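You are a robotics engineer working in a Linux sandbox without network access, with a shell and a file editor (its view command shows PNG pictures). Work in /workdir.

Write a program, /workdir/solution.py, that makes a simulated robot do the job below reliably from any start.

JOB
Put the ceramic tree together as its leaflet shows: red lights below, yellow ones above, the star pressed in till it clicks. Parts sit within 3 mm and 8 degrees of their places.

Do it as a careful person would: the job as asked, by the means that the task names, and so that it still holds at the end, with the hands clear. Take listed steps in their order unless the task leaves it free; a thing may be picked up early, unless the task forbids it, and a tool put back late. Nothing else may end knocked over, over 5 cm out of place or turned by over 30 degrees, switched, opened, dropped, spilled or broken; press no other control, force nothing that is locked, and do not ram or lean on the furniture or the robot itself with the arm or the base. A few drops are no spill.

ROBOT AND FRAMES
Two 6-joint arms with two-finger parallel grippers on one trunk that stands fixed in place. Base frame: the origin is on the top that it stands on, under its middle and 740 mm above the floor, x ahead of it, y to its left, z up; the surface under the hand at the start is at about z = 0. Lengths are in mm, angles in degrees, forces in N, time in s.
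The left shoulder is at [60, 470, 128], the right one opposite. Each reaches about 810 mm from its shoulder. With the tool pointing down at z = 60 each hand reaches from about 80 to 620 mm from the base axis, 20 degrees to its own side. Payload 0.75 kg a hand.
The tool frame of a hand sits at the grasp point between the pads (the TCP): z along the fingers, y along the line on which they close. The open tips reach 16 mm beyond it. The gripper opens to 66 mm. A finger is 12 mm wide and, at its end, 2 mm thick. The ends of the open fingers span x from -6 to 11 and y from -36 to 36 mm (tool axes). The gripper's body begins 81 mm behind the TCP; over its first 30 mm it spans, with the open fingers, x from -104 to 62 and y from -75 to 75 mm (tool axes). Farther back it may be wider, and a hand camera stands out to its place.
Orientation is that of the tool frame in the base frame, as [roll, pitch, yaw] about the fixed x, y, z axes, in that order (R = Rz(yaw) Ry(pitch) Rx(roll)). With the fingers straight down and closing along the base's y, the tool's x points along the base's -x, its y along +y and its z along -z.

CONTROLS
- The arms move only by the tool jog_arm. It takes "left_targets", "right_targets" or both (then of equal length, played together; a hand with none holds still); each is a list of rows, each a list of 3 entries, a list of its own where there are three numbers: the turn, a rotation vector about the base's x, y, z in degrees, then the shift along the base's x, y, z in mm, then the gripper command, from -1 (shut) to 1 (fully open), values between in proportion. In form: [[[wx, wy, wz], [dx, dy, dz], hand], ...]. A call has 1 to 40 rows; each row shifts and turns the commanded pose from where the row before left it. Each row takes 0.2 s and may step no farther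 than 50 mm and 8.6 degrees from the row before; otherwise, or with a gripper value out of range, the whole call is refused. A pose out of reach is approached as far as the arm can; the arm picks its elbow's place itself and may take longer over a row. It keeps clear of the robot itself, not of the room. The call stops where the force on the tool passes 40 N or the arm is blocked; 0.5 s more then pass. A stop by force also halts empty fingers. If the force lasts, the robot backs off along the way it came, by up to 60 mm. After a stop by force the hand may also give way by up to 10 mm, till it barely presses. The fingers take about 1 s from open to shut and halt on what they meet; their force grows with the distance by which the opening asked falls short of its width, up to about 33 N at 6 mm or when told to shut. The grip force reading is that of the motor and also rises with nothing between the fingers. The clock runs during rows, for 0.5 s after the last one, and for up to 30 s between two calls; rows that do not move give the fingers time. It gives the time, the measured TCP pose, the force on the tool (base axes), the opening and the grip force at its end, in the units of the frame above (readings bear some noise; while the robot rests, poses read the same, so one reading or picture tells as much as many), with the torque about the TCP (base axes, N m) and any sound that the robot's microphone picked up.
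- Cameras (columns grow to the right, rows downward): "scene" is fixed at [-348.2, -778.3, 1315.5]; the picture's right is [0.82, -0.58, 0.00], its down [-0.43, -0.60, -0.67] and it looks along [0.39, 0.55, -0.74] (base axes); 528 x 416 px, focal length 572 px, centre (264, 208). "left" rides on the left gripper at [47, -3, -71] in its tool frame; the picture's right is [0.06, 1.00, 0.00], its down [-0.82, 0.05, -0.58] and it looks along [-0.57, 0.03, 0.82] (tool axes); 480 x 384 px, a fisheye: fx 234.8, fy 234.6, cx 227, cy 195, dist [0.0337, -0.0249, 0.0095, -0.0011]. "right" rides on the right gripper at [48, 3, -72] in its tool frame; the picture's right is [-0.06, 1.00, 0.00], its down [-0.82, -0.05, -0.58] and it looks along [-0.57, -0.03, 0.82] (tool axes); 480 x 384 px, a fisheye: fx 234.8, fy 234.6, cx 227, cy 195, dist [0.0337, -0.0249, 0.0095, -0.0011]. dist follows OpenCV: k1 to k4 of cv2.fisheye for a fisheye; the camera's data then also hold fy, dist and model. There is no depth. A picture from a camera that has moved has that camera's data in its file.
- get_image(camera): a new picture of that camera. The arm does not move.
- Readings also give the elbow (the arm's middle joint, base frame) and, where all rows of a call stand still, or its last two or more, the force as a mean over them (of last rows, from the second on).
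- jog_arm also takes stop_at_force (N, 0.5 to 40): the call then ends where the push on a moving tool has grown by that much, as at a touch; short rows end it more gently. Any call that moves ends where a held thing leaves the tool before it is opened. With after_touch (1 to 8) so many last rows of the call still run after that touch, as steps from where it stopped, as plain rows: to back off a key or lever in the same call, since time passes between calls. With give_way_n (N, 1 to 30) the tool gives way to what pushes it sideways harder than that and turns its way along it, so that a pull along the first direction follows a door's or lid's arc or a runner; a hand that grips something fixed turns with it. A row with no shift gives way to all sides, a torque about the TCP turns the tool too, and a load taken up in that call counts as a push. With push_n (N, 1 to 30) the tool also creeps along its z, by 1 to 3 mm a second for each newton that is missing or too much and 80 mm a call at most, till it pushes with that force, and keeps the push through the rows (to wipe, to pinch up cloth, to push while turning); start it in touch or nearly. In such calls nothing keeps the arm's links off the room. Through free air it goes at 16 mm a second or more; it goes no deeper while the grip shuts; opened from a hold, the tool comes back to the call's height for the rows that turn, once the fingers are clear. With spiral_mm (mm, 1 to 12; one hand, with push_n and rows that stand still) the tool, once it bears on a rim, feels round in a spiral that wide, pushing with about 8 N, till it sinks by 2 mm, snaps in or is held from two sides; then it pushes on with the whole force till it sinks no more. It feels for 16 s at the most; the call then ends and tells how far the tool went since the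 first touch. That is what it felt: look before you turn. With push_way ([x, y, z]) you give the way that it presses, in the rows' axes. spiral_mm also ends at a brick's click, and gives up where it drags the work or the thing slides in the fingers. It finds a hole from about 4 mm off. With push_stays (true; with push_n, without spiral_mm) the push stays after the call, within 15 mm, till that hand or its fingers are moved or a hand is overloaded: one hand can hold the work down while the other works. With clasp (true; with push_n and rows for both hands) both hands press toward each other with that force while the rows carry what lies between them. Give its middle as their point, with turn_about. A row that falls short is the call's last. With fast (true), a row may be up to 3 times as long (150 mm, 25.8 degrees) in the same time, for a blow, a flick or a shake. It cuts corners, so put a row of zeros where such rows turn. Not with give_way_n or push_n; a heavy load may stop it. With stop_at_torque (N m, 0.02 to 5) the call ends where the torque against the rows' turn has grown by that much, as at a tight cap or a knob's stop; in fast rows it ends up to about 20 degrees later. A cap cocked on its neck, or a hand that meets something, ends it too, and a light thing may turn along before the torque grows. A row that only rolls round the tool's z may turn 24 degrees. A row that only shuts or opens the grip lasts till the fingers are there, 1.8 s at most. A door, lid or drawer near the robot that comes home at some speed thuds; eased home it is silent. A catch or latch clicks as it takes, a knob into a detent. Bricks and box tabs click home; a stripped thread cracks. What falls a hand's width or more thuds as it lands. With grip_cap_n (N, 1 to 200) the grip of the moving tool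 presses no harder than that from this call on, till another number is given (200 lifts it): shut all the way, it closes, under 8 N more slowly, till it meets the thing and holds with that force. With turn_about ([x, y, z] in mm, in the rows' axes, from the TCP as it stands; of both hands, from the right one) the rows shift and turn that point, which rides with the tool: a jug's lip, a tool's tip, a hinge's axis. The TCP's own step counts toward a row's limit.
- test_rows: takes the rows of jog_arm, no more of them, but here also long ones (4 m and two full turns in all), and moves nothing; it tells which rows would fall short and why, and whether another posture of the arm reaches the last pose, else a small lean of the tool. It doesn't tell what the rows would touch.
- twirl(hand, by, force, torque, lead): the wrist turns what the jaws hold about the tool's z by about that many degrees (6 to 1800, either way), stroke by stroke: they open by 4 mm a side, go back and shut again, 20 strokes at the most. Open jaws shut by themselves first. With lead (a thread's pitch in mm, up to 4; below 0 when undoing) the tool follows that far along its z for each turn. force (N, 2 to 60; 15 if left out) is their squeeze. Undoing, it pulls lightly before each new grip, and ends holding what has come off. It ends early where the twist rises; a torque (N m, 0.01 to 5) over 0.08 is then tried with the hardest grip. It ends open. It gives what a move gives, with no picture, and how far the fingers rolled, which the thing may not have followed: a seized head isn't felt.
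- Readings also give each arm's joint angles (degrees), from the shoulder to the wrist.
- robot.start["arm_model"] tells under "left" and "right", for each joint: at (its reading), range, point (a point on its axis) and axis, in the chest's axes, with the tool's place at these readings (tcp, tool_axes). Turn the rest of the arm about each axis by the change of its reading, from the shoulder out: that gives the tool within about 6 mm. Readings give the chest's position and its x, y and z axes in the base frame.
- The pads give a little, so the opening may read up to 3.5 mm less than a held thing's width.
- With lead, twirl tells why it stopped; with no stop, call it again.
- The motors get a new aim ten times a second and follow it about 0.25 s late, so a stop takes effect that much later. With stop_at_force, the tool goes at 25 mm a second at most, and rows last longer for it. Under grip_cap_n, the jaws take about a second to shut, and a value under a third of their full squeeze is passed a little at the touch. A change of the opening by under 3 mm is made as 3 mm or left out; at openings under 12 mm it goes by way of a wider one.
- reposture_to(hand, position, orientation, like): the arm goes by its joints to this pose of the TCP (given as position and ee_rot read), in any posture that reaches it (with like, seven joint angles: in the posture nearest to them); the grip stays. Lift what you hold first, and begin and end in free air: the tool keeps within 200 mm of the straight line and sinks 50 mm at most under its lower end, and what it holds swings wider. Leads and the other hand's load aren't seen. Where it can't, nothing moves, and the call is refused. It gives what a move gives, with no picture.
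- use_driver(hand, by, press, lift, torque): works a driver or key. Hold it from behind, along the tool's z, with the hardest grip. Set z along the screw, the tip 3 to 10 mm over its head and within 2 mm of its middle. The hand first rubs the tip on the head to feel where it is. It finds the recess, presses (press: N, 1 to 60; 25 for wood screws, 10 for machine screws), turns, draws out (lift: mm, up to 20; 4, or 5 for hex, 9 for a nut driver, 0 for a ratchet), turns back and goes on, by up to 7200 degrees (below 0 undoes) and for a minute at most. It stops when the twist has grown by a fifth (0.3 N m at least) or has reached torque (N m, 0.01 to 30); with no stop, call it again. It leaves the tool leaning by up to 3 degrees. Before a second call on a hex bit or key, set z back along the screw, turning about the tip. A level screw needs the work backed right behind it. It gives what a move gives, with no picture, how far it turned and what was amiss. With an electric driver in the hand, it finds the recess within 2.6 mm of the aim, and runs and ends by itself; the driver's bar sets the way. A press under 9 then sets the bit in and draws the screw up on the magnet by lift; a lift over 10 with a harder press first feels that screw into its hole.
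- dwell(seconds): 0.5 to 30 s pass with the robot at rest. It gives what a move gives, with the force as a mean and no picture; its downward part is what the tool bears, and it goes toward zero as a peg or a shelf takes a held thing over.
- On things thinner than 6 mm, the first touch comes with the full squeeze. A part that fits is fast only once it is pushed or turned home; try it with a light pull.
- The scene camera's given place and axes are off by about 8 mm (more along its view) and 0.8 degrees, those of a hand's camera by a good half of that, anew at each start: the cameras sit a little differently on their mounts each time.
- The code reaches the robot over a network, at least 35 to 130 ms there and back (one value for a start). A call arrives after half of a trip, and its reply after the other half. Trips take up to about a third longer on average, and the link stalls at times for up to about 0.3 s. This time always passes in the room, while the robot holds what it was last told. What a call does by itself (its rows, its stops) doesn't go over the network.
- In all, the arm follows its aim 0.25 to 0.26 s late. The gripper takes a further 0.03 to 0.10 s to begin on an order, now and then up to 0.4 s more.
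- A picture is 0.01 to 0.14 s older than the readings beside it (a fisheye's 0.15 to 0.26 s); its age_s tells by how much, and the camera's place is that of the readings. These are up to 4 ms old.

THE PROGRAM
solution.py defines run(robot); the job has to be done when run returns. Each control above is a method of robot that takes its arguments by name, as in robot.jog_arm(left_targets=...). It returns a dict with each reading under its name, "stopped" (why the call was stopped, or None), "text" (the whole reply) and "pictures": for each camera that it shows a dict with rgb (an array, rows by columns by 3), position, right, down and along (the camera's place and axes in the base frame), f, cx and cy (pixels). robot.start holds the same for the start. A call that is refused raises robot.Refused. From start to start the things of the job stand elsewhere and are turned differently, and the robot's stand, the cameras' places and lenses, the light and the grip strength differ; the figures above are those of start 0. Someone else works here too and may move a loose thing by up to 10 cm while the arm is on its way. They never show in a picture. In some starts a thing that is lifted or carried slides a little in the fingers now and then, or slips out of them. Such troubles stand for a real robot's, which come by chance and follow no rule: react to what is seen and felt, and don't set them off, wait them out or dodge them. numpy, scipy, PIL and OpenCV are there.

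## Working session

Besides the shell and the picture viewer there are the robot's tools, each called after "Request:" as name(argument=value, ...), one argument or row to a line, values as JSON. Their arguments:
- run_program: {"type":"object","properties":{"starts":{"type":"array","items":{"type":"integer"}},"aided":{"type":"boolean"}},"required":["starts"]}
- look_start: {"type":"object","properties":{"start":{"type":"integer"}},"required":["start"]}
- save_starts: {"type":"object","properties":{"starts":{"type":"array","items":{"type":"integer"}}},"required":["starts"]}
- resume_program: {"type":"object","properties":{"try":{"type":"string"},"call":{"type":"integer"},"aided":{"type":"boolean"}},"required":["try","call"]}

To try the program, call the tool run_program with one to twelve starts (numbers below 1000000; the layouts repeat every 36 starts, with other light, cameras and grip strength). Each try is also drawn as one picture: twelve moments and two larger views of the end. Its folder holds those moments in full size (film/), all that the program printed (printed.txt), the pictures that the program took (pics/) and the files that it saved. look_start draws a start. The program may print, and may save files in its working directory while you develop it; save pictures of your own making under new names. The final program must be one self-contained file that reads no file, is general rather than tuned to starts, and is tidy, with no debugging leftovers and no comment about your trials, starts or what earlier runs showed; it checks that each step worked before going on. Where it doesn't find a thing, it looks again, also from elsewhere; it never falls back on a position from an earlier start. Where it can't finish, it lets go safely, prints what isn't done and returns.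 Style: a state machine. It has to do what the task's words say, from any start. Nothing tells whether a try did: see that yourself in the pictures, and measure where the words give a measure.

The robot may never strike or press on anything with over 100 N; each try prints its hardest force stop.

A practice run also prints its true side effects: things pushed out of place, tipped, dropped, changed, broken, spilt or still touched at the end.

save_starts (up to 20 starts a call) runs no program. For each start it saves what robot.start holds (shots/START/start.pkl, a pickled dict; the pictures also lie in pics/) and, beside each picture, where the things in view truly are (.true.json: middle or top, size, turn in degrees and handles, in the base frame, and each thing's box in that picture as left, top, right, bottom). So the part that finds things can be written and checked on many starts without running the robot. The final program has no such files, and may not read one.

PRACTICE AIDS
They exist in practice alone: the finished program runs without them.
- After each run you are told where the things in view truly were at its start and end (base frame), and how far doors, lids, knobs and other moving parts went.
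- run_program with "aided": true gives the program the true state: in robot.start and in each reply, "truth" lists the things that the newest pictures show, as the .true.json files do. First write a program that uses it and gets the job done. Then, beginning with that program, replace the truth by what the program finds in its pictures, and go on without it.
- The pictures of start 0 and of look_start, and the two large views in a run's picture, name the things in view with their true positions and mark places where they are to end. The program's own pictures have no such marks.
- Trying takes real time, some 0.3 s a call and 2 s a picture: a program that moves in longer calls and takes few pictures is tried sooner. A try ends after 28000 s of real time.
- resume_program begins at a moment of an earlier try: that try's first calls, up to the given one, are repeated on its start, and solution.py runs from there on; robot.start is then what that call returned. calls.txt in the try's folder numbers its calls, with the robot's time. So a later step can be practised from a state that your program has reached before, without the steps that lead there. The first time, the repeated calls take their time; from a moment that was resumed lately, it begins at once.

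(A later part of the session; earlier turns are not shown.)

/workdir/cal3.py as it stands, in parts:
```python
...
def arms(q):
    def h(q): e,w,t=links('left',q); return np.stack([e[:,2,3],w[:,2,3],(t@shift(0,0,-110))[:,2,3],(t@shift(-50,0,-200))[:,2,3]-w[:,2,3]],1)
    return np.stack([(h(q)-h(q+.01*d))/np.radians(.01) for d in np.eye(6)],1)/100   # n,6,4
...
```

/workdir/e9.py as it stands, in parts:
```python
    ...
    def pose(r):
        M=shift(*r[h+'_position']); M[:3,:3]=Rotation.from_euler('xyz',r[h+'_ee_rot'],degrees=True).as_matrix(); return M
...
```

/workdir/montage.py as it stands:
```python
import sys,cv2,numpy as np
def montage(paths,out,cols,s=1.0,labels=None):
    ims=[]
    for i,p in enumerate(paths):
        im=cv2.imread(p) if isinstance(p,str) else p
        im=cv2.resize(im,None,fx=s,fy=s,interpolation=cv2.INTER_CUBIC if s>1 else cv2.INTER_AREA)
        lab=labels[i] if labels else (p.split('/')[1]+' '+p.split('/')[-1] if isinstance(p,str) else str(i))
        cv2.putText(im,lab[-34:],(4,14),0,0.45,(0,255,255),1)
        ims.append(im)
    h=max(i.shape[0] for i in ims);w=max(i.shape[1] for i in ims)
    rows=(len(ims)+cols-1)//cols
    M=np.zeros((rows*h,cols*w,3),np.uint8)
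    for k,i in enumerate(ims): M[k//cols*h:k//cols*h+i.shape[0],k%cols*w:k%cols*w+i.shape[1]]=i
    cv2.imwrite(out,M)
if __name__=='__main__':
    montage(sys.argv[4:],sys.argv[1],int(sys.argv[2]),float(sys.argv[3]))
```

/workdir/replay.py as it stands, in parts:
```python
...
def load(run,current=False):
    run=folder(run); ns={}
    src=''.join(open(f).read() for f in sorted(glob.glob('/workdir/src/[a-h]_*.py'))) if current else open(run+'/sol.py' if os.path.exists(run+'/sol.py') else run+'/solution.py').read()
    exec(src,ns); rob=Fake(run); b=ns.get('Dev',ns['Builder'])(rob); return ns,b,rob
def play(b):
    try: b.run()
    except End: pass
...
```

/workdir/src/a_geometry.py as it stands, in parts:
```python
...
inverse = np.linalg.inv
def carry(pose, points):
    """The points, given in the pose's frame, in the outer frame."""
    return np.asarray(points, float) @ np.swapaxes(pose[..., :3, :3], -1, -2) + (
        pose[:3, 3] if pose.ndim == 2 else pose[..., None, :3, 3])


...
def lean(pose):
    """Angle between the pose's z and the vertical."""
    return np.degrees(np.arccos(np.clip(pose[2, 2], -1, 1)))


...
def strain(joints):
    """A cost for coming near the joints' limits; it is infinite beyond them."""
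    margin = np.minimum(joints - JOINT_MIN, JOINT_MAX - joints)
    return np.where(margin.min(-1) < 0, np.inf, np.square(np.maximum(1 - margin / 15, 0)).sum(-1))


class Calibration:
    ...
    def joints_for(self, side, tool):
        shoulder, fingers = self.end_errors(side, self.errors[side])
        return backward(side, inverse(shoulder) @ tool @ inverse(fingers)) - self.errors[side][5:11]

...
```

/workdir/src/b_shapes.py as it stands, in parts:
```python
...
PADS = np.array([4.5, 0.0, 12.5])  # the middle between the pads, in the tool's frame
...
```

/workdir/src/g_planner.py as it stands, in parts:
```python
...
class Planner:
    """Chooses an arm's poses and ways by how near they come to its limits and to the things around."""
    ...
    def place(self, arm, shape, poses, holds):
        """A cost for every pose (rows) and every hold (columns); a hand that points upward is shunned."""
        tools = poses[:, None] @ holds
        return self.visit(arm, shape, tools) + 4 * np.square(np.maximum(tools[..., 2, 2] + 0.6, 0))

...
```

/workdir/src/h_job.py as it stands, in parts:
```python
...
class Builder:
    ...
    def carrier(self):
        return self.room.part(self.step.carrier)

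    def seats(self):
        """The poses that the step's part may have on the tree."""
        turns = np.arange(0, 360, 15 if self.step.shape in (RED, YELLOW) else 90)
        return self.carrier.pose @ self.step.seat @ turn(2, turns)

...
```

```bash
cd /workdir && cat rec.py replay.py dev.py r1.py r2.py r3.py m1.py x1.py; ls runs runs/017*
```

```text
# ---- development only
import pickle, time, traceback
class Rec:
    def __init__(s, robot):
        s.robot, s.start, s.Refused, s.log = robot, robot.start, robot.Refused, []
    def __getattr__(s, name):
        def call(**kw):
            try: r = getattr(s.robot, name)(**kw)
            except s.robot.Refused as e:
                s.log.append((name, kw, str(e))); raise
            r2 = dict(r)
            if r.get('pictures'):
                r2['pictures'] = {k: dict(p, rgb=cv2.imencode('.png', np.asarray(p['rgb']))[1]) for k, p in r['pictures'].items()}
            s.log.append((name, kw, r2)); return r
        return call
def traced(builder, rec):
    for name in STATES:
        def wrap_(f, name=name):
            def g():
                t = time.process_time(); r = None
                try:
                    r = f(); return r
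                finally:
                    arm = builder.arm
                    TRACE.append(f'{len(rec.log):4d} {name:9s} {builder.step.shape.name:12s} {arm.side} cpu {time.process_time()-t:.1f} cost {builder.plan.cost if builder.plan else 0:.1f} at {np.round(arm.tool[:3,3])} ' + ' '.join(NOTES)); NOTES.clear()
            return g
        if hasattr(builder, name): setattr(builder, name, wrap_(getattr(builder, name)))
STATES = 'survey choose search inspect grasp deliver set_down stack insert press check recover finish review give_up'.split()
TRACE, NOTES = [], []
def run(robot):
    rec = Rec(robot); b = globals().get('Dev', Builder)(rec); traced(b, rec)
    try: b.run()
    except Exception: traceback.print_exc(); print(traceback.format_exc()[-1500:])
    finally:
        pickle.dump((rec.start, rec.log), open('rec.pkl', 'wb')); open('trace.txt', 'w').write('\n'.join(TRACE) + '\n')
"""replay a recorded run offline: ns,b,rob=load(run); rob.hook(name,kw,reply)"""
import pickle,cv2,numpy as np,sys,os,glob
from montage import montage
np.set_printoptions(precision=2,suppress=True,linewidth=200)
class End(Exception): pass
class Fake:
    class Refused(Exception): pass
    def __init__(s,run):
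        s.start,s.log=pickle.load(open(run+'/rec.pkl','rb')); s.i=0; s.truth=None; s.stop=10**9
    def __getattr__(s,name):
        def call(**kw):
            if s.i>=min(len(s.log),s.stop): raise End()
            n,k,r=s.log[s.i]; s.i+=1
            if n!=name: print('diverged at',s.i,n,name); raise End()
            if isinstance(r,str): raise s.Refused(r)
            r=dict(r)
            if r.get('pictures'): r['pictures']={c:dict(p,rgb=cv2.imdecode(p['rgb'],1)) for c,p in r['pictures'].items()}; s.truth=r.get('truth')
            return r
        return call
def folder(run): return run if os.path.isdir(run) else glob.glob(f'/workdir/runs/{run}*')[0]
def load(run,current=False):
    run=folder(run); ns={}
    src=''.join(open(f).read() for f in sorted(glob.glob('/workdir/src/[a-h]_*.py'))) if current else open(run+'/sol.py' if os.path.exists(run+'/sol.py') else run+'/solution.py').read()
    exec(src,ns); rob=Fake(run); b=ns.get('Dev',ns['Builder'])(rob); return ns,b,rob
def play(b):
    try: b.run()
    except End: pass
def record_views(run):
    """every look with the builder's state"""
    ns,b,rob=load(run); V=[]; old=b.look
    def look(*a,**k):
        load=b.arm.load; before=load and load.in_hand
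        v=old(*a,**k); v.call=rob.i; v.truth=rob.truth; v.step=b.step; v.load=load and load.shape; v.before=before; v.in_hand=load and load.in_hand
        v.parts=[(p.shape,p.pose.copy(),p.mounted) for p in b.room.parts if p.in_hand is None]; v.by=sys._getframe(1).f_code.co_name; V.append(v); return v
    b.look=look; play(b); return ns,b,rob,V
def canvas(v,s=2): return cv2.resize(np.ascontiguousarray(np.clip(v.rgb,0,255).astype(np.uint8)[...,::-1]),None,fx=s,fy=s,interpolation=cv2.INTER_CUBIC)
def dots(im,uv,s=2,col=(255,0,255),r=1):
    for u in np.asarray(uv).reshape(-1,2):
        if np.all(np.abs(u)<2000): cv2.circle(im,tuple(np.round(((u+.5)*s-.5)*8).astype(int).tolist()),int(r*8),col,-1,cv2.LINE_AA,3)
def outline(ns,v,im,shape,pose,s,col=(255,0,255)):
    P,_=shape.edges((np.linalg.inv(pose)@v.camera)[:3,3]); dots(im,v.project(ns['carry'](pose,P)),s,col)
def show(ns,v,s=3,r=70,c=None,marks=True):
    im=canvas(v,s)
    if v.load and marks: outline(ns,v,im,v.load,v.arm.tool_at(v.joints)@v.in_hand,s,(255,255,0))
    if marks:
        for sh,p,m in v.parts:
            if np.linalg.norm(p[:3,3]-v.camera[:3,3])<330 and (sh is v.step.carrier or not hasattr(sh,'rims') or sh is v.step.shape): outline(ns,v,im,sh,p,s)
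    if r:
        c=np.clip((227,205) if c is None else c,r,[480-r,384-r]).astype(int); im=im[(c[1]-r)*s:(c[1]+r)*s,(c[0]-r)*s:(c[0]+r)*s]
    return np.ascontiguousarray(im)
"""offline helpers"""
import pickle,glob,sys,os
from scipy.optimize import least_squares
for f in sorted(glob.glob('/workdir/src/[a-h]_*.py')): exec(open(f).read())
from montage import montage
np.set_printoptions(precision=2,suppress=True,linewidth=200)
def readpose(r,h):
    M=shift(*r[h+'_position']); M[:3,:3]=Rotation.from_euler('xyz',r[h+'_ee_rot'],degrees=True).as_matrix(); return M
def campose(p):
    R=np.c_[p['right'],p['down'],p['along']]; u,_,v=np.linalg.svd(R); M=shift(*p['position']); M[:3,:3]=u@v; return M
def canvas(v,s=2): return cv2.resize(np.ascontiguousarray(np.clip(v.rgb,0,255).astype(np.uint8)[...,::-1]),None,fx=s,fy=s,interpolation=cv2.INTER_CUBIC)
def dots(im,uv,s=2,col=(255,0,255),r=1):
    for u in np.asarray(uv).reshape(-1,2):
        if np.all(np.abs(u)<2000): cv2.circle(im,tuple(np.round(((u+.5)*s-.5)*8).astype(int).tolist()),int(r*8),col,-1,cv2.LINE_AA,3)
def drawfit(f,s=2,im=None,col=(255,0,255),crop=None):
    im=canvas(f.view,s) if im is None else im
    P,_=f.shape.edges(inverse(f.in_camera)[:3,3]); u=f.view.lens.project(carry(f.in_camera,P)); dots(im,u,s,col)
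    if crop:
        c=np.clip(u.mean(0),crop,[480-crop,384-crop]).astype(int); im=im[(c[1]-crop)*s:(c[1]+crop)*s,(c[0]-crop)*s:(c[0]+crop)*s]
    return im
from replay import *
ns,b,rob,V=record_views('017_start25'); globals().update({k:v for k,v in ns.items() if k[0]!='_' and k not in('run',)})
for i,(n,k,r) in enumerate(rob.log):
    t=r['text'] if not isinstance(r,str) else r
    if any(w in t for w in('click','sound','thud','heard')): print(i,[l for l in t.split('\n') if any(w in l for w in('click','sound','thud','heard'))])
for v in V:
    if v.load in (RED,YELLOW,STAR):
        T=v.arm.tool_at(v.joints); P=T@v.in_hand; nm={RED:'red peg light',YELLOW:'yellow peg light',STAR:'star'}[v.load]
        t=min([t for t in v.truth if t['name']==nm],key=lambda t:length(np.array(t['centre'])-P[:3,3]))
        print(v.call,v.by[:6],v.load.name[0],'op',v.opening,'tip in tool',v.in_hand[:3,3].round(1),'d',(v.in_hand-v.before)[:3,3].round(1),'lean',round(lean(P),1),'true tilt',t['tilt'],'mid-true',(carry(P,[0,0,v.load.height/2])-t['centre']).round(1))
pickle.dump(None,open('tmp/x','wb'))
S=[v for v in V if v.call in (127,130,131,132,133,138,153,325,328,329,330,331,332,333,334,335,336,337,338,339,343) ]
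montage([show(ns,v) for v in S][:9],'tmp/a.png',3,1,[f'{v.call} {v.by}' for v in S])
from replay import *
ns,b,rob=load(sys.argv[1]); G=ns; globals().update({k:v for k,v in ns.items() if k[0]!='_' and k not in('run',)})
cur={}
oa=b.aim_at_socket
def aim(seat):
    s=oa(seat); cur['seat']=s; cur['ih']=b.arm.load.in_hand; print('aim',rob.i,'hole-pred',(s-seat)[:3,3].round(1),'handtilt',round(180-lean(b.arm.tool))); return s
b.aim_at_socket=aim
for arm in b.arms.values():
    def mk(arm,oj=arm.jog):
        def jog(rows,**k):
            r=oj(rows,**k)
            if 'seat' in cur and arm.load and any(a<=rob.i<=c for a,c in W):
                tip=(arm.tool@cur['ih'])[:3,3]-cur['seat'][:3,3]; print('   ',rob.i,'tip',tip.round(1),'F',r[arm.side+'_wrist_force'],r['stopped'] or '')
            return r
        arm.jog=jog
    mk(arm)
W=eval(sys.argv[2])
play(b)
for a,c in W:
    for i in range(a,c+3):
        n,k,r=rob.log[i]
        if n=='get_image': print(i+1,[(t['name'][:6],t['centre'],t['tilt']) for t in r['truth'] if t['tilt']>0 and t['name']!='star' and 'leaf' not in t['name']])
from replay import *
ns,b,rob,V=record_views(sys.argv[1]); C=eval(sys.argv[2]); S=[v for v in V if v.call in C]
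montage([show(ns,v,2,100,(227,140)) for v in S],'tmp/a.png',3,1,[f'{v.call} {v.by}' for v in S])
from dev import *
from replay import folder
def series(run,side='left'):
    start,log=pickle.load(open(folder(run)+'/rec.pkl','rb')); C=read_pose(start,side); out=[]
    for i,(n,k,r) in enumerate(log):
        if n!='jog_arm' or side+'_targets' not in k or isinstance(r,str): continue
        Q=[]; mv=[]
        for w,d,g in k[side+'_targets']:
            C=np.c_[(nudge(np.r_[0,0,0,w])@C)[:,:3],C[:,3]+np.r_[d,0]]; Q.append(C); mv.append(any(w) or any(d))
        out.append(dict(i=i+1,C=np.array(Q),mv=np.array(mv),q=backward(side,read_pose(r,side)),M=read_pose(r,side),F=np.array(r[side+'_wrist_force']),op=r[side+'_opening'],stop=r['stopped'],ja=np.array(r[side+'_joint angles'])))
    return out
if __name__=='__main__':
    S=series(sys.argv[1]); prev=None
    for s in S:
        c=backward('left',s['C'][-1])
        if prev is not None and any(a<=s['i']<=b for a,b in eval(sys.argv[2])): print(s['i'],len(s['C']),'dc',c-prev[0],'dq',s['q']-prev[1],'c-q',c-s['q'])
        prev=c,s['q']
class Dev(Builder):
    def run(self):
        self.survey(); arm=self.use(self.arms['left']); L=[]
        spot=next(Planner(self.room).free_spots(MEDIUM,[arm])); print('spot',spot)
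        tool=shift(*spot,70)@hand_down(-20); self.travel(tool); arm.set_opening(10)
        az=heading(tool[:2,3]-SHOULDERS['left'][:2]); R=turn(2,az)[:3,:3]
        def go(tag,w,d,n,**k):
            for i in range(n):
                ww=np.round(R@np.array(w(i) if callable(w) else w,float),1).tolist(); dd=np.round(R@np.array(d,float),1).tolist()
                arm.jog([[ww,dd,arm.grip]]+arm.still(1),**k); L.append((tag,ww,dd,arm.joints.copy()))
        Z=[0,0,0]
        go('yaw+',[0,0,.3],Z,10); go('yaw-',[0,0,-.3],Z,10)
        go('tan+',Z,[0,.5,0],12); go('tan-',Z,[0,-.5,0],12)
        go('rad+',Z,[.7,0,0],12); go('rad-',Z,[-.7,0,0],12)
        go('pre',Z,[0,0,-6],2); go('z',Z,[0,0,-1],10); go('zrot',lambda i:[0,0,.1*(-1)**i],[0,0,-1],10); go('zsof',Z,[0,0,-1],10,stop_at_force=25)
        pickle.dump(L,open('L.pkl','wb'))
        for yaw,tilt in((-20,0),(60,0),(-20,30)):
            arm.rise(20); tool=shift(*spot,12)@hand_down(yaw,tilt)@shift(-4,0,-16); self.travel(shift(z=20)@tool); arm.settle(tool,across=2,up=2); out=[]
            for i in range(12):
                arm.jog([[Z,[0,0,-2],arm.grip]]+arm.still(1)); low=carry(arm.tool,[(-.8,0,16),(8.9,0,16)])[:,2].min(); out.append((round(low,1),arm.reply['left_wrist_force'][2]))
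                if out[-1][1]>12: break
            print(yaw,tilt,[(float(a),b) for a,b in out])
        arm.rise(30)
runs:
002_start1
004_start0
005_start0
006_start25
007_start25
008_start25
009_start25
010_start25
011_start25
012_start25
013_start25
014_start25
014_start3
014_start44
015_start0
015_start12
015_start22
015_start33
015_start34
015_start7
016_start25
017_start25
018_start25
018_start7

runs/017_start25:
calls.txt
film
film.png
pics
printed.txt
rec.pkl
sol.py
solution.py
trace.txt
```

```bash
cd /workdir && cat m3.py m5.py m6.py; cat runs/017_start25/trace.txt | head -120; cat runs/017_start25/printed.txt
```

```text
from m1 import *
def predict(S,b,side='left'):
    out=[]; st=np.zeros(6)
    for p,s in zip(S,S[1:]):
        C0=forward(side,p['q']+st); cp=p['C'][-1]; C=s['C'].copy(); C[:,:3,:3]=C[:,:3,:3]@cp[:3,:3].T@C0[:3,:3]; C[:,:3,3]+=C0[:3,3]-cp[:3,3]
        q=p['q'].copy(); cs=backward(side,C)
        for c in cs: q=np.clip(q,c-b,c+b)
        st=cs[-1]-q
        Mp=forward(side,q); R=turn(2,-q[0])[:3,:3]
        out.append(np.r_[s['q']-q,R@(s['M']-Mp)[:3,3],R@twist(s['M']@inverse(Mp))[3:],s['mv'].sum(),abs(s['F'][2])>5 or abs(p['F'][2])>5 or abs(s['op']-p['op'])>1,s['i'],np.abs(s['q']-p['q']).max()])
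    return np.array(out)
if __name__=='__main__':
    S=series(sys.argv[1])
    def res(b):
        o=predict(S,b); m=(o[:,12]>=1)&(o[:,12]<=6)&(o[:,13]==0); return np.r_[(o[m,6:9]/[.5,.5,.9]).ravel(),(o[m,9:12]/.2).ravel()]
    b=least_squares(res,Arm.PLAY,loss='soft_l1',diff_step=.05,max_nfev=15).x; print('band',b)
    o=predict(S,b)
    for a,c in((0,0),(1,1),(2,3),(4,8),(9,20),(21,40)):
        m=(o[:,12]>=a)&(o[:,12]<=c)&(o[:,13]==0)&(np.abs(o[:,:6]).max(1)<20); print(a,c,m.sum(),'q',o[m,:6].std(0),'pos rad/tan/z',o[m,6:9].mean(0),o[m,6:9].std(0),'rot',o[m,9:12].std(0))
    m=(o[:,12]==1)&(o[:,13]==0); print(np.corrcoef(o[m,6:12].T)); 
    k=m[1:]&m[:-1]; print('lag1',[np.corrcoef(o[1:][k,j],o[:-1][k,j])[0,1].round(2) for j in range(6,12)],k.sum())
from m1 import *
S=[s for s in series('017_start25') if s['i']<306]
start,_=pickle.load(open('runs/017_start25/rec.pkl','rb')); C00=read_pose(start,'left')
def run(x):
    b=x[6:12]; out=[]; q=backward('left',C00)
    for s in S:
        C=s['C'].copy(); C[:,:3,:3]=C[:,:3,:3]@nudge(np.r_[0,0,0,x[3:6]])[:3,:3]; C[:,:3,3]+=x[:3]
        for c in backward('left',C): q=np.clip(q,c-b,c+b)
        Mp=forward('left',q); R=turn(2,-q[0])[:3,:3]
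        out.append(np.r_[R@(s['M']-Mp)[:3,3],R@twist(s['M']@inverse(Mp))[3:],s['q']-q])
    return np.array(out)
x=least_squares(lambda x:(run(x)[:,:6]/[1,.6,2,.2,.3,.2]).ravel(),np.r_[np.full(6,.1),Arm.PLAY],loss='soft_l1',diff_step=.05,max_nfev=12).x; print(x); o=run(x); print(o.std(0))
im=np.full((900,1200,3),255,np.uint8)
for j in range(6):
    y0=75+150*j; cv2.line(im,(0,y0),(1200,y0),(0,0,0)); cv2.putText(im,['rad','tan','z','roll','pitch','yaw'][j],(2,y0-50),0,.5,(0,0,0))
    for k,r in enumerate(o): cv2.circle(im,(int(10+k*4.9),int(y0-r[j]*[15,15,7,50,50,50][j])),2,(0,0,255) if S[k]['mv'].sum()>8 else (255,0,0),-1)
cv2.imwrite('tmp/a.png',im)
from m1 import *
import json
print(np.array([[*pickle.load(open(f'shots/{s}/start.pkl','rb'))[h+'_ee_rot']] for s in range(36) for h in('left','right')]).__abs__().__mod__(180).__add__(90).__mod__(180).__sub__(90).__abs__().max(0))
for run in ('017_start25','018_start7'):
    S=[s for s in series(run) if s['i']<306]; start,_=pickle.load(open(folder(run)+'/rec.pkl','rb')); C00=read_pose(start,'left'); E=C00[:3,:3].T@hand_down(0)[:3,:3]
    rows=[]; qp=backward('left',C00)
    for s in S:
        C=s['C'].copy(); C[:,:3,:3]=C[:,:3,:3]@E; c=backward('left',C); d=c[-1]-c[max(-len(c),-5)]
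        el,wr,tl=links('left',s['q']); sh=SHOULDERS['left']
        rows.append(np.r_[c[-1]-s['q'],np.where((np.abs(s['q']-qp)>.25)&(d*(s['q']-qp)>=0),np.sign(s['q']-qp),0),length((wr[:3,3]-sh)[:2]),length((tl[:3,3]-el[:3,3])[:2]),abs(s['F'][2])>5.5 or 15<s['op']<36 and s['op']!=22]); qp=s['q']
    R=np.array(rows); R=R[R[:,14]==0]
    for j in range(6):
        t=[]
        for sg in(1,-1):
            m=R[:,6+j]==sg; x=(R[m,12]-400)/200; A=np.c_[np.ones(m.sum()),x]; f=least_squares(lambda p:A@p-R[m,j],[0,0],loss='soft_l1',f_scale=.1); t.append(f'{sg:+d} n{m.sum()} {f.x} mad {np.median(abs(f.fun)):.2f}')
        print(run,j+1,' | '.join(t))
  23 survey    large tier   right cpu 7.2 cost 0.0 at [301. -39. 273.] 
  26 choose    large tier   left cpu 0.2 cost 0.0 at [252. 293. 106.] 
  28 inspect   large tier   left cpu 0.3 cost 0.0 at [239. 562. 144.] 
  38 grasp     large tier   left cpu 0.2 cost 0.0 at [308. 558. 107.] 
  38 deliver   large tier   left cpu 0.0 cost 0.0 at [308. 558. 107.] 
  59 stack     large tier   left cpu 0.4 cost 0.0 at [262. 217. 144.] 
  60 check     large tier   left cpu 0.1 cost 0.0 at [262. 217. 144.] 
  60 choose    red light    left cpu 0.3 cost 1.9 at [262. 217. 144.] 
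  62 inspect   red light    left cpu 0.5 cost 1.9 at [331.  57.  65.] 
  73 grasp     red light    left cpu 0.3 cost 1.9 at [343.  20.  63.] 
  73 deliver   red light    left cpu 0.0 cost 1.9 at [343.  20.  63.] 
  88 insert    red light    left cpu 0.4 cost 1.9 at [348. 200. 119.] 
  89 check     red light    left cpu 0.1 cost 1.9 at [348. 200. 119.] 
  89 choose    red light    left cpu 0.2 cost 2.0 at [348. 200. 119.] 
  91 inspect   red light    left cpu 0.3 cost 2.0 at [237. 432.  65.] 
 102 grasp     red light    left cpu 0.2 cost 2.0 at [193. 386.  69.] 
 102 deliver   red light    left cpu 0.3 cost 2.0 at [193. 386.  69.] 
 111 set_down  red light    left cpu 0.4 cost 2.0 at [115. 112.  69.] 
 111 choose    red light    left cpu 0.2 cost 1.9 at [115. 112.  69.] 
 113 inspect   red light    left cpu 0.3 cost 1.9 at [ 93. 146.  68.] 
 123 grasp     red light    left cpu 0.2 cost 1.9 at [108. 118.  68.] 
 123 deliver   red light    left cpu 0.0 cost 1.9 at [108. 118.  68.] 
 138 insert    red light    left cpu 0.3 cost 1.9 at [278. 300.  81.] 
 139 recover   red light    left cpu 0.0 cost 1.9 at [276. 300. 110.] 
 139 deliver   red light    left cpu 0.0 cost 1.9 at [276. 300. 110.] 
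 153 insert    red light    left cpu 0.3 cost 1.9 at [279. 300.  86.] 
 154 recover   red light    left cpu 0.0 cost 1.9 at [278. 300. 115.] 
 154 deliver   red light    left cpu 0.3 cost 1.9 at [278. 300. 115.] 
 167 set_down  red light    left cpu 0.4 cost 1.9 at [106.  86.  68.] 
 167 choose    red light    left cpu 0.2 cost 1.9 at [106.  86.  68.] 
 169 inspect   red light    left cpu 0.2 cost 1.9 at [357.  -4.  56.] 
 182 grasp     red light    left cpu 0.3 cost 1.9 at [322. -56.  75.] 
 182 deliver   red light    left cpu 0.0 cost 1.9 at [322. -56.  75.] 
 198 insert    red light    left cpu 0.4 cost 1.9 at [274. 303. 125.] 
 199 check     red light    left cpu 0.1 cost 1.9 at [274. 303. 125.] 
 199 choose    red light    left cpu 0.1 cost 2.2 at [274. 303. 125.] 
 201 inspect   red light    left cpu 0.2 cost 2.2 at [369.  -6.  53.] 
 215 grasp     red light    left cpu 0.2 cost 2.2 at [407.  -5.  61.] 
 215 deliver   red light    left cpu 0.3 cost 2.2 at [407.  -5.  61.] 
 225 set_down  red light    left cpu 0.4 cost 2.2 at [382. 433.  70.] 
 225 choose    red light    left cpu 0.2 cost 2.1 at [382. 433.  70.] 
 227 inspect   red light    left cpu 0.2 cost 2.1 at [364. 469.  67.] 
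 237 grasp     red light    left cpu 0.2 cost 2.1 at [379. 431.  72.] 
 237 deliver   red light    left cpu 0.0 cost 2.1 at [379. 431.  72.] 
 249 insert    red light    left cpu 0.4 cost 2.1 at [178. 232. 120.] 
 250 check     red light    left cpu 0.1 cost 2.1 at [178. 232. 120.] 
 250 choose    red light    left cpu 0.1 cost 4.0 at [178. 232. 120.] 
 252 inspect   red light    left cpu 0.3 cost 4.0 at [148.  92.  66.] 
 262 grasp     red light    left cpu 0.2 cost 4.0 at [106.  86.  70.] 
 262 deliver   red light    left cpu 0.0 cost 4.0 at [106.  86.  70.] 
 273 insert    red light    left cpu 0.5 cost 4.0 at [248. 134. 122.] 
 274 check     red light    left cpu 0.1 cost 4.0 at [248. 134. 122.] 
 274 choose    medium tier  left cpu 0.0 cost 0.0 at [248. 134. 122.] 
 276 inspect   medium tier  left cpu 0.2 cost 0.0 at [422. 172. 105.] 
 287 grasp     medium tier  left cpu 0.2 cost 0.0 at [438. 101.  96.] 
 287 deliver   medium tier  left cpu 0.0 cost 0.0 at [438. 101.  96.] 
 303 stack     medium tier  left cpu 0.4 cost 0.0 at [264. 219. 192.] 
 304 check     medium tier  left cpu 0.1 cost 0.0 at [264. 219. 192.] 
 304 choose    yellow light left cpu 0.8 cost 2.4 at [264. 219. 192.] 
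 306 inspect   yellow light left cpu 0.4 cost 2.4 at [ 127. -102.   52.] 
 322 grasp     yellow light left cpu 0.3 cost 2.4 at [106. -48.  65.] 
 322 deliver   yellow light left cpu 0.0 cost 2.4 at [106. -48.  65.] 
 342 insert    yellow light left cpu 0.5 cost 2.4 at [235. 261. 171.] 
 343 check     yellow light left cpu 0.1 cost 2.4 at [235. 261. 171.] 
 343 choose    yellow light left cpu 1.5 cost 4.3 at [235. 261. 171.] 
 345 inspect   yellow light left cpu 0.2 cost 4.7 at [252.  44.  53.] 
 360 grasp     yellow light left cpu 0.2 cost 4.7 at [302.  78.  65.] 
 360 deliver   yellow light left cpu 0.3 cost 4.7 at [302.  78.  65.] 
 379 insert    yellow light left cpu 0.4 cost 4.7 at [219. 185. 173.] 
 380 check     yellow light left cpu 0.1 cost 4.7 at [219. 185. 173.] 
 380 choose    yellow light left cpu 1.9 cost 5.5 at [219. 185. 173.] 
 382 inspect   yellow light left cpu 0.8 cost 5.5 at [267. -62.  52.] 
 393 grasp     yellow light left cpu 0.2 cost 5.5 at [ 261. -102.   64.] 
 393 deliver   yellow light left cpu 0.3 cost 5.5 at [ 261. -102.   64.] 
 408 insert    yellow light left cpu 0.4 cost 5.5 at [297. 170. 140.] 
 409 recover   yellow light left cpu 0.0 cost 5.5 at [297. 170. 169.] 
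 409 deliver   yellow light left cpu 0.3 cost 5.5 at [297. 170. 169.] 
 420 insert    yellow light left cpu 0.4 cost 5.5 at [294. 171. 172.] 
 421 check     yellow light left cpu 0.1 cost 5.5 at [294. 171. 172.] 
 421 choose    yellow light left cpu 1.2 cost 4.4 at [294. 171. 172.] 
 423 inspect   yellow light left cpu 0.2 cost 4.6 at [401. 277.  85.] 
 433 grasp     yellow light left cpu 0.2 cost 4.6 at [374. 242.  69.] 
 433 deliver   yellow light left cpu 0.0 cost 4.6 at [374. 242.  69.] 
 446 insert    yellow light left cpu 0.4 cost 4.6 at [310. 248. 174.] 
 447 check     yellow light left cpu 0.1 cost 4.6 at [310. 248. 174.] 
 447 choose    small tier   left cpu 0.0 cost 0.0 at [310. 248. 174.] 
 449 inspect   small tier   left cpu 0.2 cost 0.0 at [463. 386. 100.] 
 463 grasp     small tier   left cpu 0.3 cost 0.0 at [456. 352. 102.] 
 463 deliver   small tier   left cpu 0.0 cost 0.0 at [456. 352. 102.] 
 480 stack     small tier   left cpu 0.4 cost 0.0 at [267. 215. 237.] 
 481 check     small tier   left cpu 0.1 cost 0.0 at [267. 215. 237.] 
 481 choose    star         left cpu 0.0 cost 3.1 at [267. 215. 237.] 
 484 inspect   star         right cpu 0.5 cost 3.9 at [ 192. -153.   65.] 
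 484 choose    star         right cpu 0.0 cost 3.9 at [ 192. -153.   65.] 
 488 inspect   star         left cpu 0.3 cost 4.9 at [ 110. -100.   61.] 
 499 grasp     star         left cpu 0.3 cost 4.9 at [ 139. -119.   52.] 
 499 deliver   star         left cpu 0.0 cost 4.9 at [ 139. -119.   52.] 
 511 insert    star         left cpu 0.4 cost 4.9 at [251. 221. 265.] 
 512 check     star         left cpu 0.1 cost 4.9 at [251. 221. 265.] 
 512 choose    star         left cpu 0.0 cost 4.9 at [251. 221. 265.] 
 514 finish    star         left cpu 0.1 cost 4.9 at [299. 499. 313.] 
red light: the stem missed the socket
red light: the stem missed the socket
yellow light: the stem missed the socket
The tree is put together.
```

View /workdir/runs/017_start25/film.png

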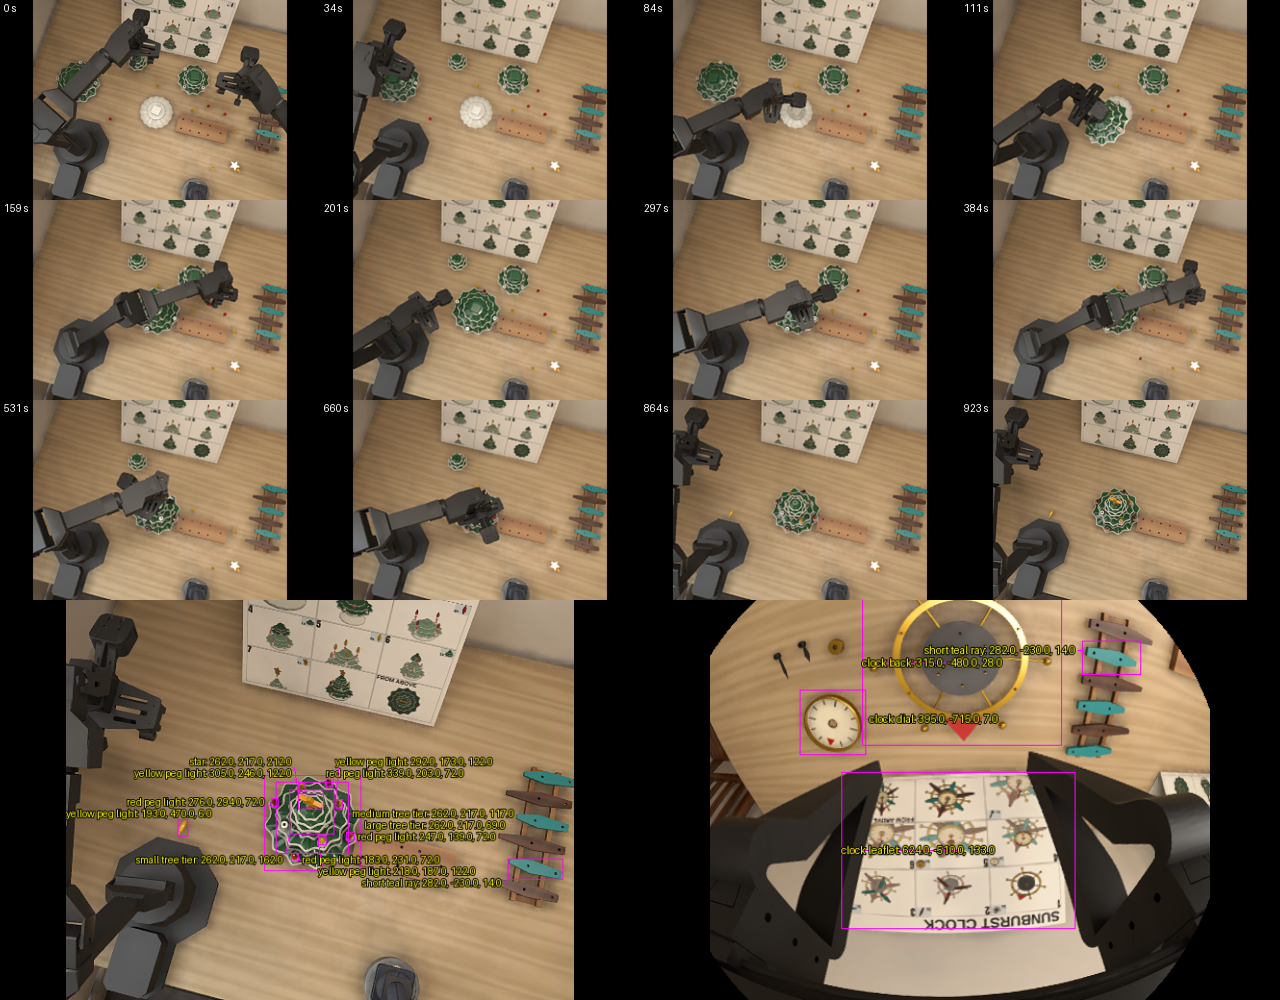

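```bash
cd /workdir && cat > r5.py <<'E'
from replay import *
ns,b,rob=load('017_start25'); globals().update({k:v for k,v in ns.items() if k[0]!='_' and k not in('run',)})
seen=set()
import re
for i,(n,k,r) in enumerate(rob.log):
    t=r if isinstance(r,str) else r['text']
    for l in t.split('\n'):
        key=re.sub(r'[-\d.]+','#',l)[:50]
        if key not in seen: seen.add(key); print(i+1,l[:260])
for arm in b.arms.values():
    def mk(arm,oj=arm.jog):
        def jog(rows,**k):
            r=oj(rows,**k)
            if 169<=rob.i<=183:
                p=b.plan.part; print(rob.i,len(rows),'pads',carry(arm.tool,PADS).round(1),'part',p.pose[:3,3].round(1),'tilt',round(180-lean(arm.tool)),'q',arm.joints.round(1),'op',arm.opening,r['left_wrist_force'])
            return r
        arm.jog=jog
    mk(arm)
rob.stop=184
play(b)
E
python3 r5.py
```

```text
1 clock: 7.0
1 left_position: [390.4, 310.7, 219.0]
1 left_ee_rot: [179.3, -0.8, 179.8]
1 left_wrist_force: [0.8, 0.1, 0.2]
1 left_mean force: [0.67, 0.04, 0.06]
1 left_moment: [-0.01, 0.05, -0.02]
1 left_opening: 66.0
1 left_finger_force: 0.0
1 left_joint angles: [25.9, 2.1, 0.0, 89.2, -0.3, 89.7, 25.6]
1 left_elbow: [123.0, 438.9, 426.0]
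1 right_position: [300.0, -500.0, 317.5]
1 right_ee_rot: [178.5, 8.0, -180.0]
1 right_wrist_force: [3.6, -0.6, 3.4]
1 right_mean force: [3.49, -0.49, 3.56]
1 right_moment: [0.02, 0.13, 0.0]
1 right_opening: 66.0
1 right_finger_force: 0.0
1 right_joint angles: [-9.4, -24.7, 0.0, 97.3, 2.8, 99.8, -8.9]
1 right_elbow: [-10.1, -458.0, 425.0]
1 right joints allow a turn about the tool's z of: [180.0, -160.0]
1 chest position: [-0.0, 0.0, 128.1]
1 chest axes: [[1.0, 0.0, 0.0], [0.0, 1.0, 0.0], [0.0, 0.0, 1.0]]
2 left joints allow a turn about the tool's z of: [230.0, -110.0]
3 taken
308 left hand out of reach, approached as far as the arm can: row 3 (row 3: the arm is stretched; short by 2.0 mm and 6.0 degrees)
red light: the stem missed the socket
red light: the stem missed the socket
170 40 pads [323.7 -49.7  87.1] part [320.4 -52.2   0. ] tilt 11 q [-67.   55.7  24.8  11.9  97.9 -46.9] op 66.0 [2.5, -3.1, 0.3]
171 13 pads [317.7 -51.7  51.1] part [320.4 -52.2   0. ] tilt 11 q [-67.4  54.7  33.6  11.4  91.3 -65.1] op 66.0 [7.0, -14.4, 0.4]
173 3 pads [317.7 -52.1  51. ] part [318.7 -52.7   0. ] tilt 11 q [-67.5  53.8  35.3  11.4  89.9 -65.2] op 21.6 [5.7, -14.3, -0.1]
174 5 pads [318.1 -53.1  49.8] part [318.7 -52.7   0. ] tilt 11 q [-67.2  49.2  44.4  10.8  81.9 -64. ] op 21.6 [4.8, -12.8, -0.2]
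175 4 pads [318.  -52.1  26. ] part [318.7 -52.7   0. ] tilt 11 q [-67.2  49.1  49.3  11.   76.7 -64.7] op 21.6 [2.5, -5.7, 0.9]
176 3 pads [319.9 -51.2  26. ] part [318.7 -52.7   0. ] tilt 12 q [-67.2  49.1  49.2  11.6  76.8 -64.9] op 21.6 [-3.2, 5.9, -0.3]
177 3 pads [319.6 -52.7  21.7] part [318.7 -52.7   0. ] tilt 12 q [-67.2  49.8  48.7  11.5  76.7 -64.9] op 21.6 [-3.9, 8.3, 0.6]
178 3 pads [319.6 -54.3  19.2] part [318.7 -52.7   0. ] tilt 12 q [-67.2  49.8  49.2  11.4  75.7 -65. ] op 21.6 [0.7, 1.8, 0.6]
179 3 pads [319.3 -54.7  21.7] part [318.7 -52.7   0. ] tilt 12 q [-67.3  49.8  48.7  11.4  76.2 -65.1] op 21.6 [-1.5, 4.7, -1.5]
180 3 pads [319.7 -55.2  23. ] part [318.7 -52.7   0. ] tilt 12 q [-67.3  49.9  48.3  11.4  76.5 -65.1] op 11.0 [-2.6, 6.0, 0.2]
181 5 pads [320.  -55.9  61.5] part [318.7 -52.7   0. ] tilt 12 q [-67.3  50.   40.6  11.3  84.7 -63.8] op 11.0 [-1.3, 2.4, -3.1]
183 36 pads [275.6 296.8 140.6] part [318.7 -52.7   0. ] tilt 13 q [ -47.9  -13.   119.5   13.3   76.8 -132.3] op 11.0 [0.6, 0.2, 1.9]
```

```bash
cd /workdir && cat > r6.py <<'E'
from replay import *
ns,b,rob=load('017_start25'); globals().update({k:v for k,v in ns.items() if k[0]!='_' and k not in('run',)})
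old=b.deliver
def deliver():
    part=b.arm.load; pl=Planner(b.room,without=part); seats=b.seats(); h=inverse(part.in_hand)[None]
    c=pl.place(b.arm,part.shape,seats,h)[:,0]; k=c.argmin(); T=seats[k]@h[0]
    print(rob.i,part.shape.name,'direct',c.min().round(1),'pads in part',carry(h[0],PADS).round(1),'tilt',round(180-lean(h[0])),'strain',strain(b.arm.joints_for(T)).round(1),'q',b.arm.joints_for(T).round(), 'carrier z',b.carrier.pose[2,3].round(1))
    return old()
b.deliver=deliver
play(b)
E
python3 r6.py; cat plan36.py
```

```text
38 large tier direct 0.0 pads in part [-0.1  0.6 54.1] tilt 0 strain 0.0 q [-51.  -1. 116.   0.  65. -38.] carrier z 0.1
73 red light direct 2.0 pads in part [ 1.2  0.2 14.2] tilt 13 strain 0.0 q [-40.  19.  94.  -6.  78. -25.] carrier z 35.4
102 red light direct 6.4 pads in part [-0.9  0.9 11.7] tilt 1 strain 0.0 q [-40.  -7. 128.   1.  60.  77.] carrier z 35.6
123 red light direct 3.4 pads in part [-0.6  0.7 13.8] tilt 1 strain 0.0 q [ -39.   -8.  129.    2.   59. -117.] carrier z 35.6
red light: the stem missed the socket
139 red light direct 2.2 pads in part [-1.   1.2 12.5] tilt 0 strain 0.0 q [ -38.   -8.  129.    0.   58. -116.] carrier z 35.1
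red light: the stem missed the socket
154 red light direct 6.1 pads in part [-1.2  1.3 11.9] tilt 1 strain 0.0 q [ -38.   -8.  129.   -0.   59. -102.] carrier z 35.4
182 red light direct 1.6 pads in part [ 2.1 -0.1 19.3] tilt 11 strain 0.0 q [ -46.   -7.  128.   12.   63. -133.] carrier z 35.4
215 red light direct 6.5 pads in part [ 0.1  0.9 11. ] tilt 8 strain 0.0 q [-68. -10. 132.  10.  57. -76.] carrier z 35.3
237 red light direct 2.0 pads in part [-3.  -0.9 13.3] tilt 9 strain 0.0 q [-59.  -6. 127.  -7.  65. 137.] carrier z 35.3
262 red light direct 2.1 pads in part [-0.7  0.8 15. ] tilt 1 strain 0.0 q [-61.  11. 105.  -0.  65.  42.] carrier z 35.2
287 medium tier direct 0.0 pads in part [-1.3 -0.1 51. ] tilt 1 strain 0.0 q [-51.  -5. 111.   1.  74. -39.] carrier z 35.4
322 yellow light direct 4.5 pads in part [-0.5  0.2 15.5] tilt 24 strain 0.0 q [-49. -28. 139.  -3.  46.  11.] carrier z 86.1
360 yellow light direct 5.2 pads in part [-0.5  0.  15.5] tilt 11 strain 0.0 q [-54.  -4. 114. -11.  69.  82.] carrier z 86.1
393 yellow light direct 5.6 pads in part [ 0.   1.1 15. ] tilt 11 strain 0.3 q [ -53.   12.   93.    4.   85. -162.] carrier z 86.1
yellow light: the stem missed the socket
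409 yellow light direct 5.3 pads in part [ 0.2  1.1 14.9] tilt 10 strain 0.0 q [-50.   0. 109.  -3.  61.  25.] carrier z 86.4
433 yellow light direct 3.2 pads in part [-0.6 -0.2 17.5] tilt 37 strain 0.0 q [-24.   9. 105. -31.  88. 133.] carrier z 86.2
463 small tier direct 0.0 pads in part [ 0.1 -0.2 52.4] tilt 1 strain 0.0 q [-52.  -6. 103.   0.  83.  66.] carrier z 86.8
499 star direct 0.1 pads in part [ 0.  -0.  41.5] tilt 64 strain 0.0 q [-87. -23. 136.  71.  68.  77.] carrier z 131.3
The tree is put together.
from dev import *
import json,time
SH={'tree base':BASE,'large tree tier':LARGE,'medium tree tier':MEDIUM,'small tree tier':SMALL,'red peg light':RED,'yellow peg light':YELLOW,'star':STAR}
class R:
    Refused=ValueError
def things(s):
    T={}
    for f in glob.glob(f'shots/{s}/pics/*.true.json'):
        for t in json.load(open(f))['things']: T[t['name'],tuple(t['centre'])]=t
    return list(T.values())
def build(s,rng):
    r=R(); r.start=pickle.load(open(f'shots/{s}/start.pkl','rb')); b=Builder(r); room=b.room; room.bare[:]=True
    x=CELLS[...,0]; foot=max(478,max(t['centre'][0]+t['size'][0]/2+8 for t in things(s) if t['name'] in SH)); room.bare[x>foot]=False; room.bare[x<-40]=False
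    for t in things(s):
        c=t['centre']; n=t['name']
        if n in SH:
            sh=SH[n]
            if sh is STAR or t['tilt']>45: p=turn(2,rng.uniform(0,360))@sh.lying; p=shift(*(c-carry(p,sh.middle))[:2])@p
            else: p=shift(c[0],c[1],0)@turn(2,t['yaw'])
            room.parts.append(Part(sh,p)); room.parts[-1].squared=True
        elif 'leaflet' not in n:
            a,bb=t['size'][:2]; P=carry(shift(*c)@turn(2,t['yaw']),[(i*a/2,j*bb/2,0) for i in(-1,1) for j in(-1,1)]); f=grow(footprint(P),2); room.bare[f]=False
            if t['size'][2]<30: room.timber[f]=True
    return b
if __name__=='__main__':
  for s in map(int,sys.argv[1:]):
    b=build(s,np.random.default_rng(s)); out=[]; t0=time.time()
    for st in b.steps:
        b.step=st; L=b.room.loose(st.shape)
        if not L: out.append('-'); continue
        for hop in range(3):
            pl=min(map(b.plan_for,b.room.loose(st.shape)),key=lambda p:p.cost)
            if pl.arm is None: out.append(st.shape.name[0]+':INF'); pl=Plan(0,None,L[0],None); break
            b.arm=pl.arm; part=pl.part; tilt=180-lean(part.pose@pl.hold); part.in_hand=inverse(pl.hold); b.arm.load=part; p2=b.plan_for(part)
            if p2.part is None:
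                P=Planner(b.room); held=(pl.hold[None],np.zeros(1))
                _,_,rest=min((P.relay(b.arm,tk,part,b.seats(),*held) for tk in b.arms.values()),key=lambda o:o[0]); part.pose=rest
                out.append(f'[{pl.arm.side[0]}{tilt:.0f}/{pl.cost:.0f}]')
            else: out.append(f'{st.shape.name[0]}{"R" if pl.arm.side=="right" else ""}{tilt:.0f}'+(f'/{pl.cost:.0f}' if pl.cost>2.5 else '')); seat=b.best_seat()
            part.in_hand=None; b.arm.load=None
            if p2.part: break
        pl.part.pose=b.seats()[0]; pl.part.mounted=True
    print(s,' '.join(out),f'{time.time()-t0:.0f}s',flush=True)
```

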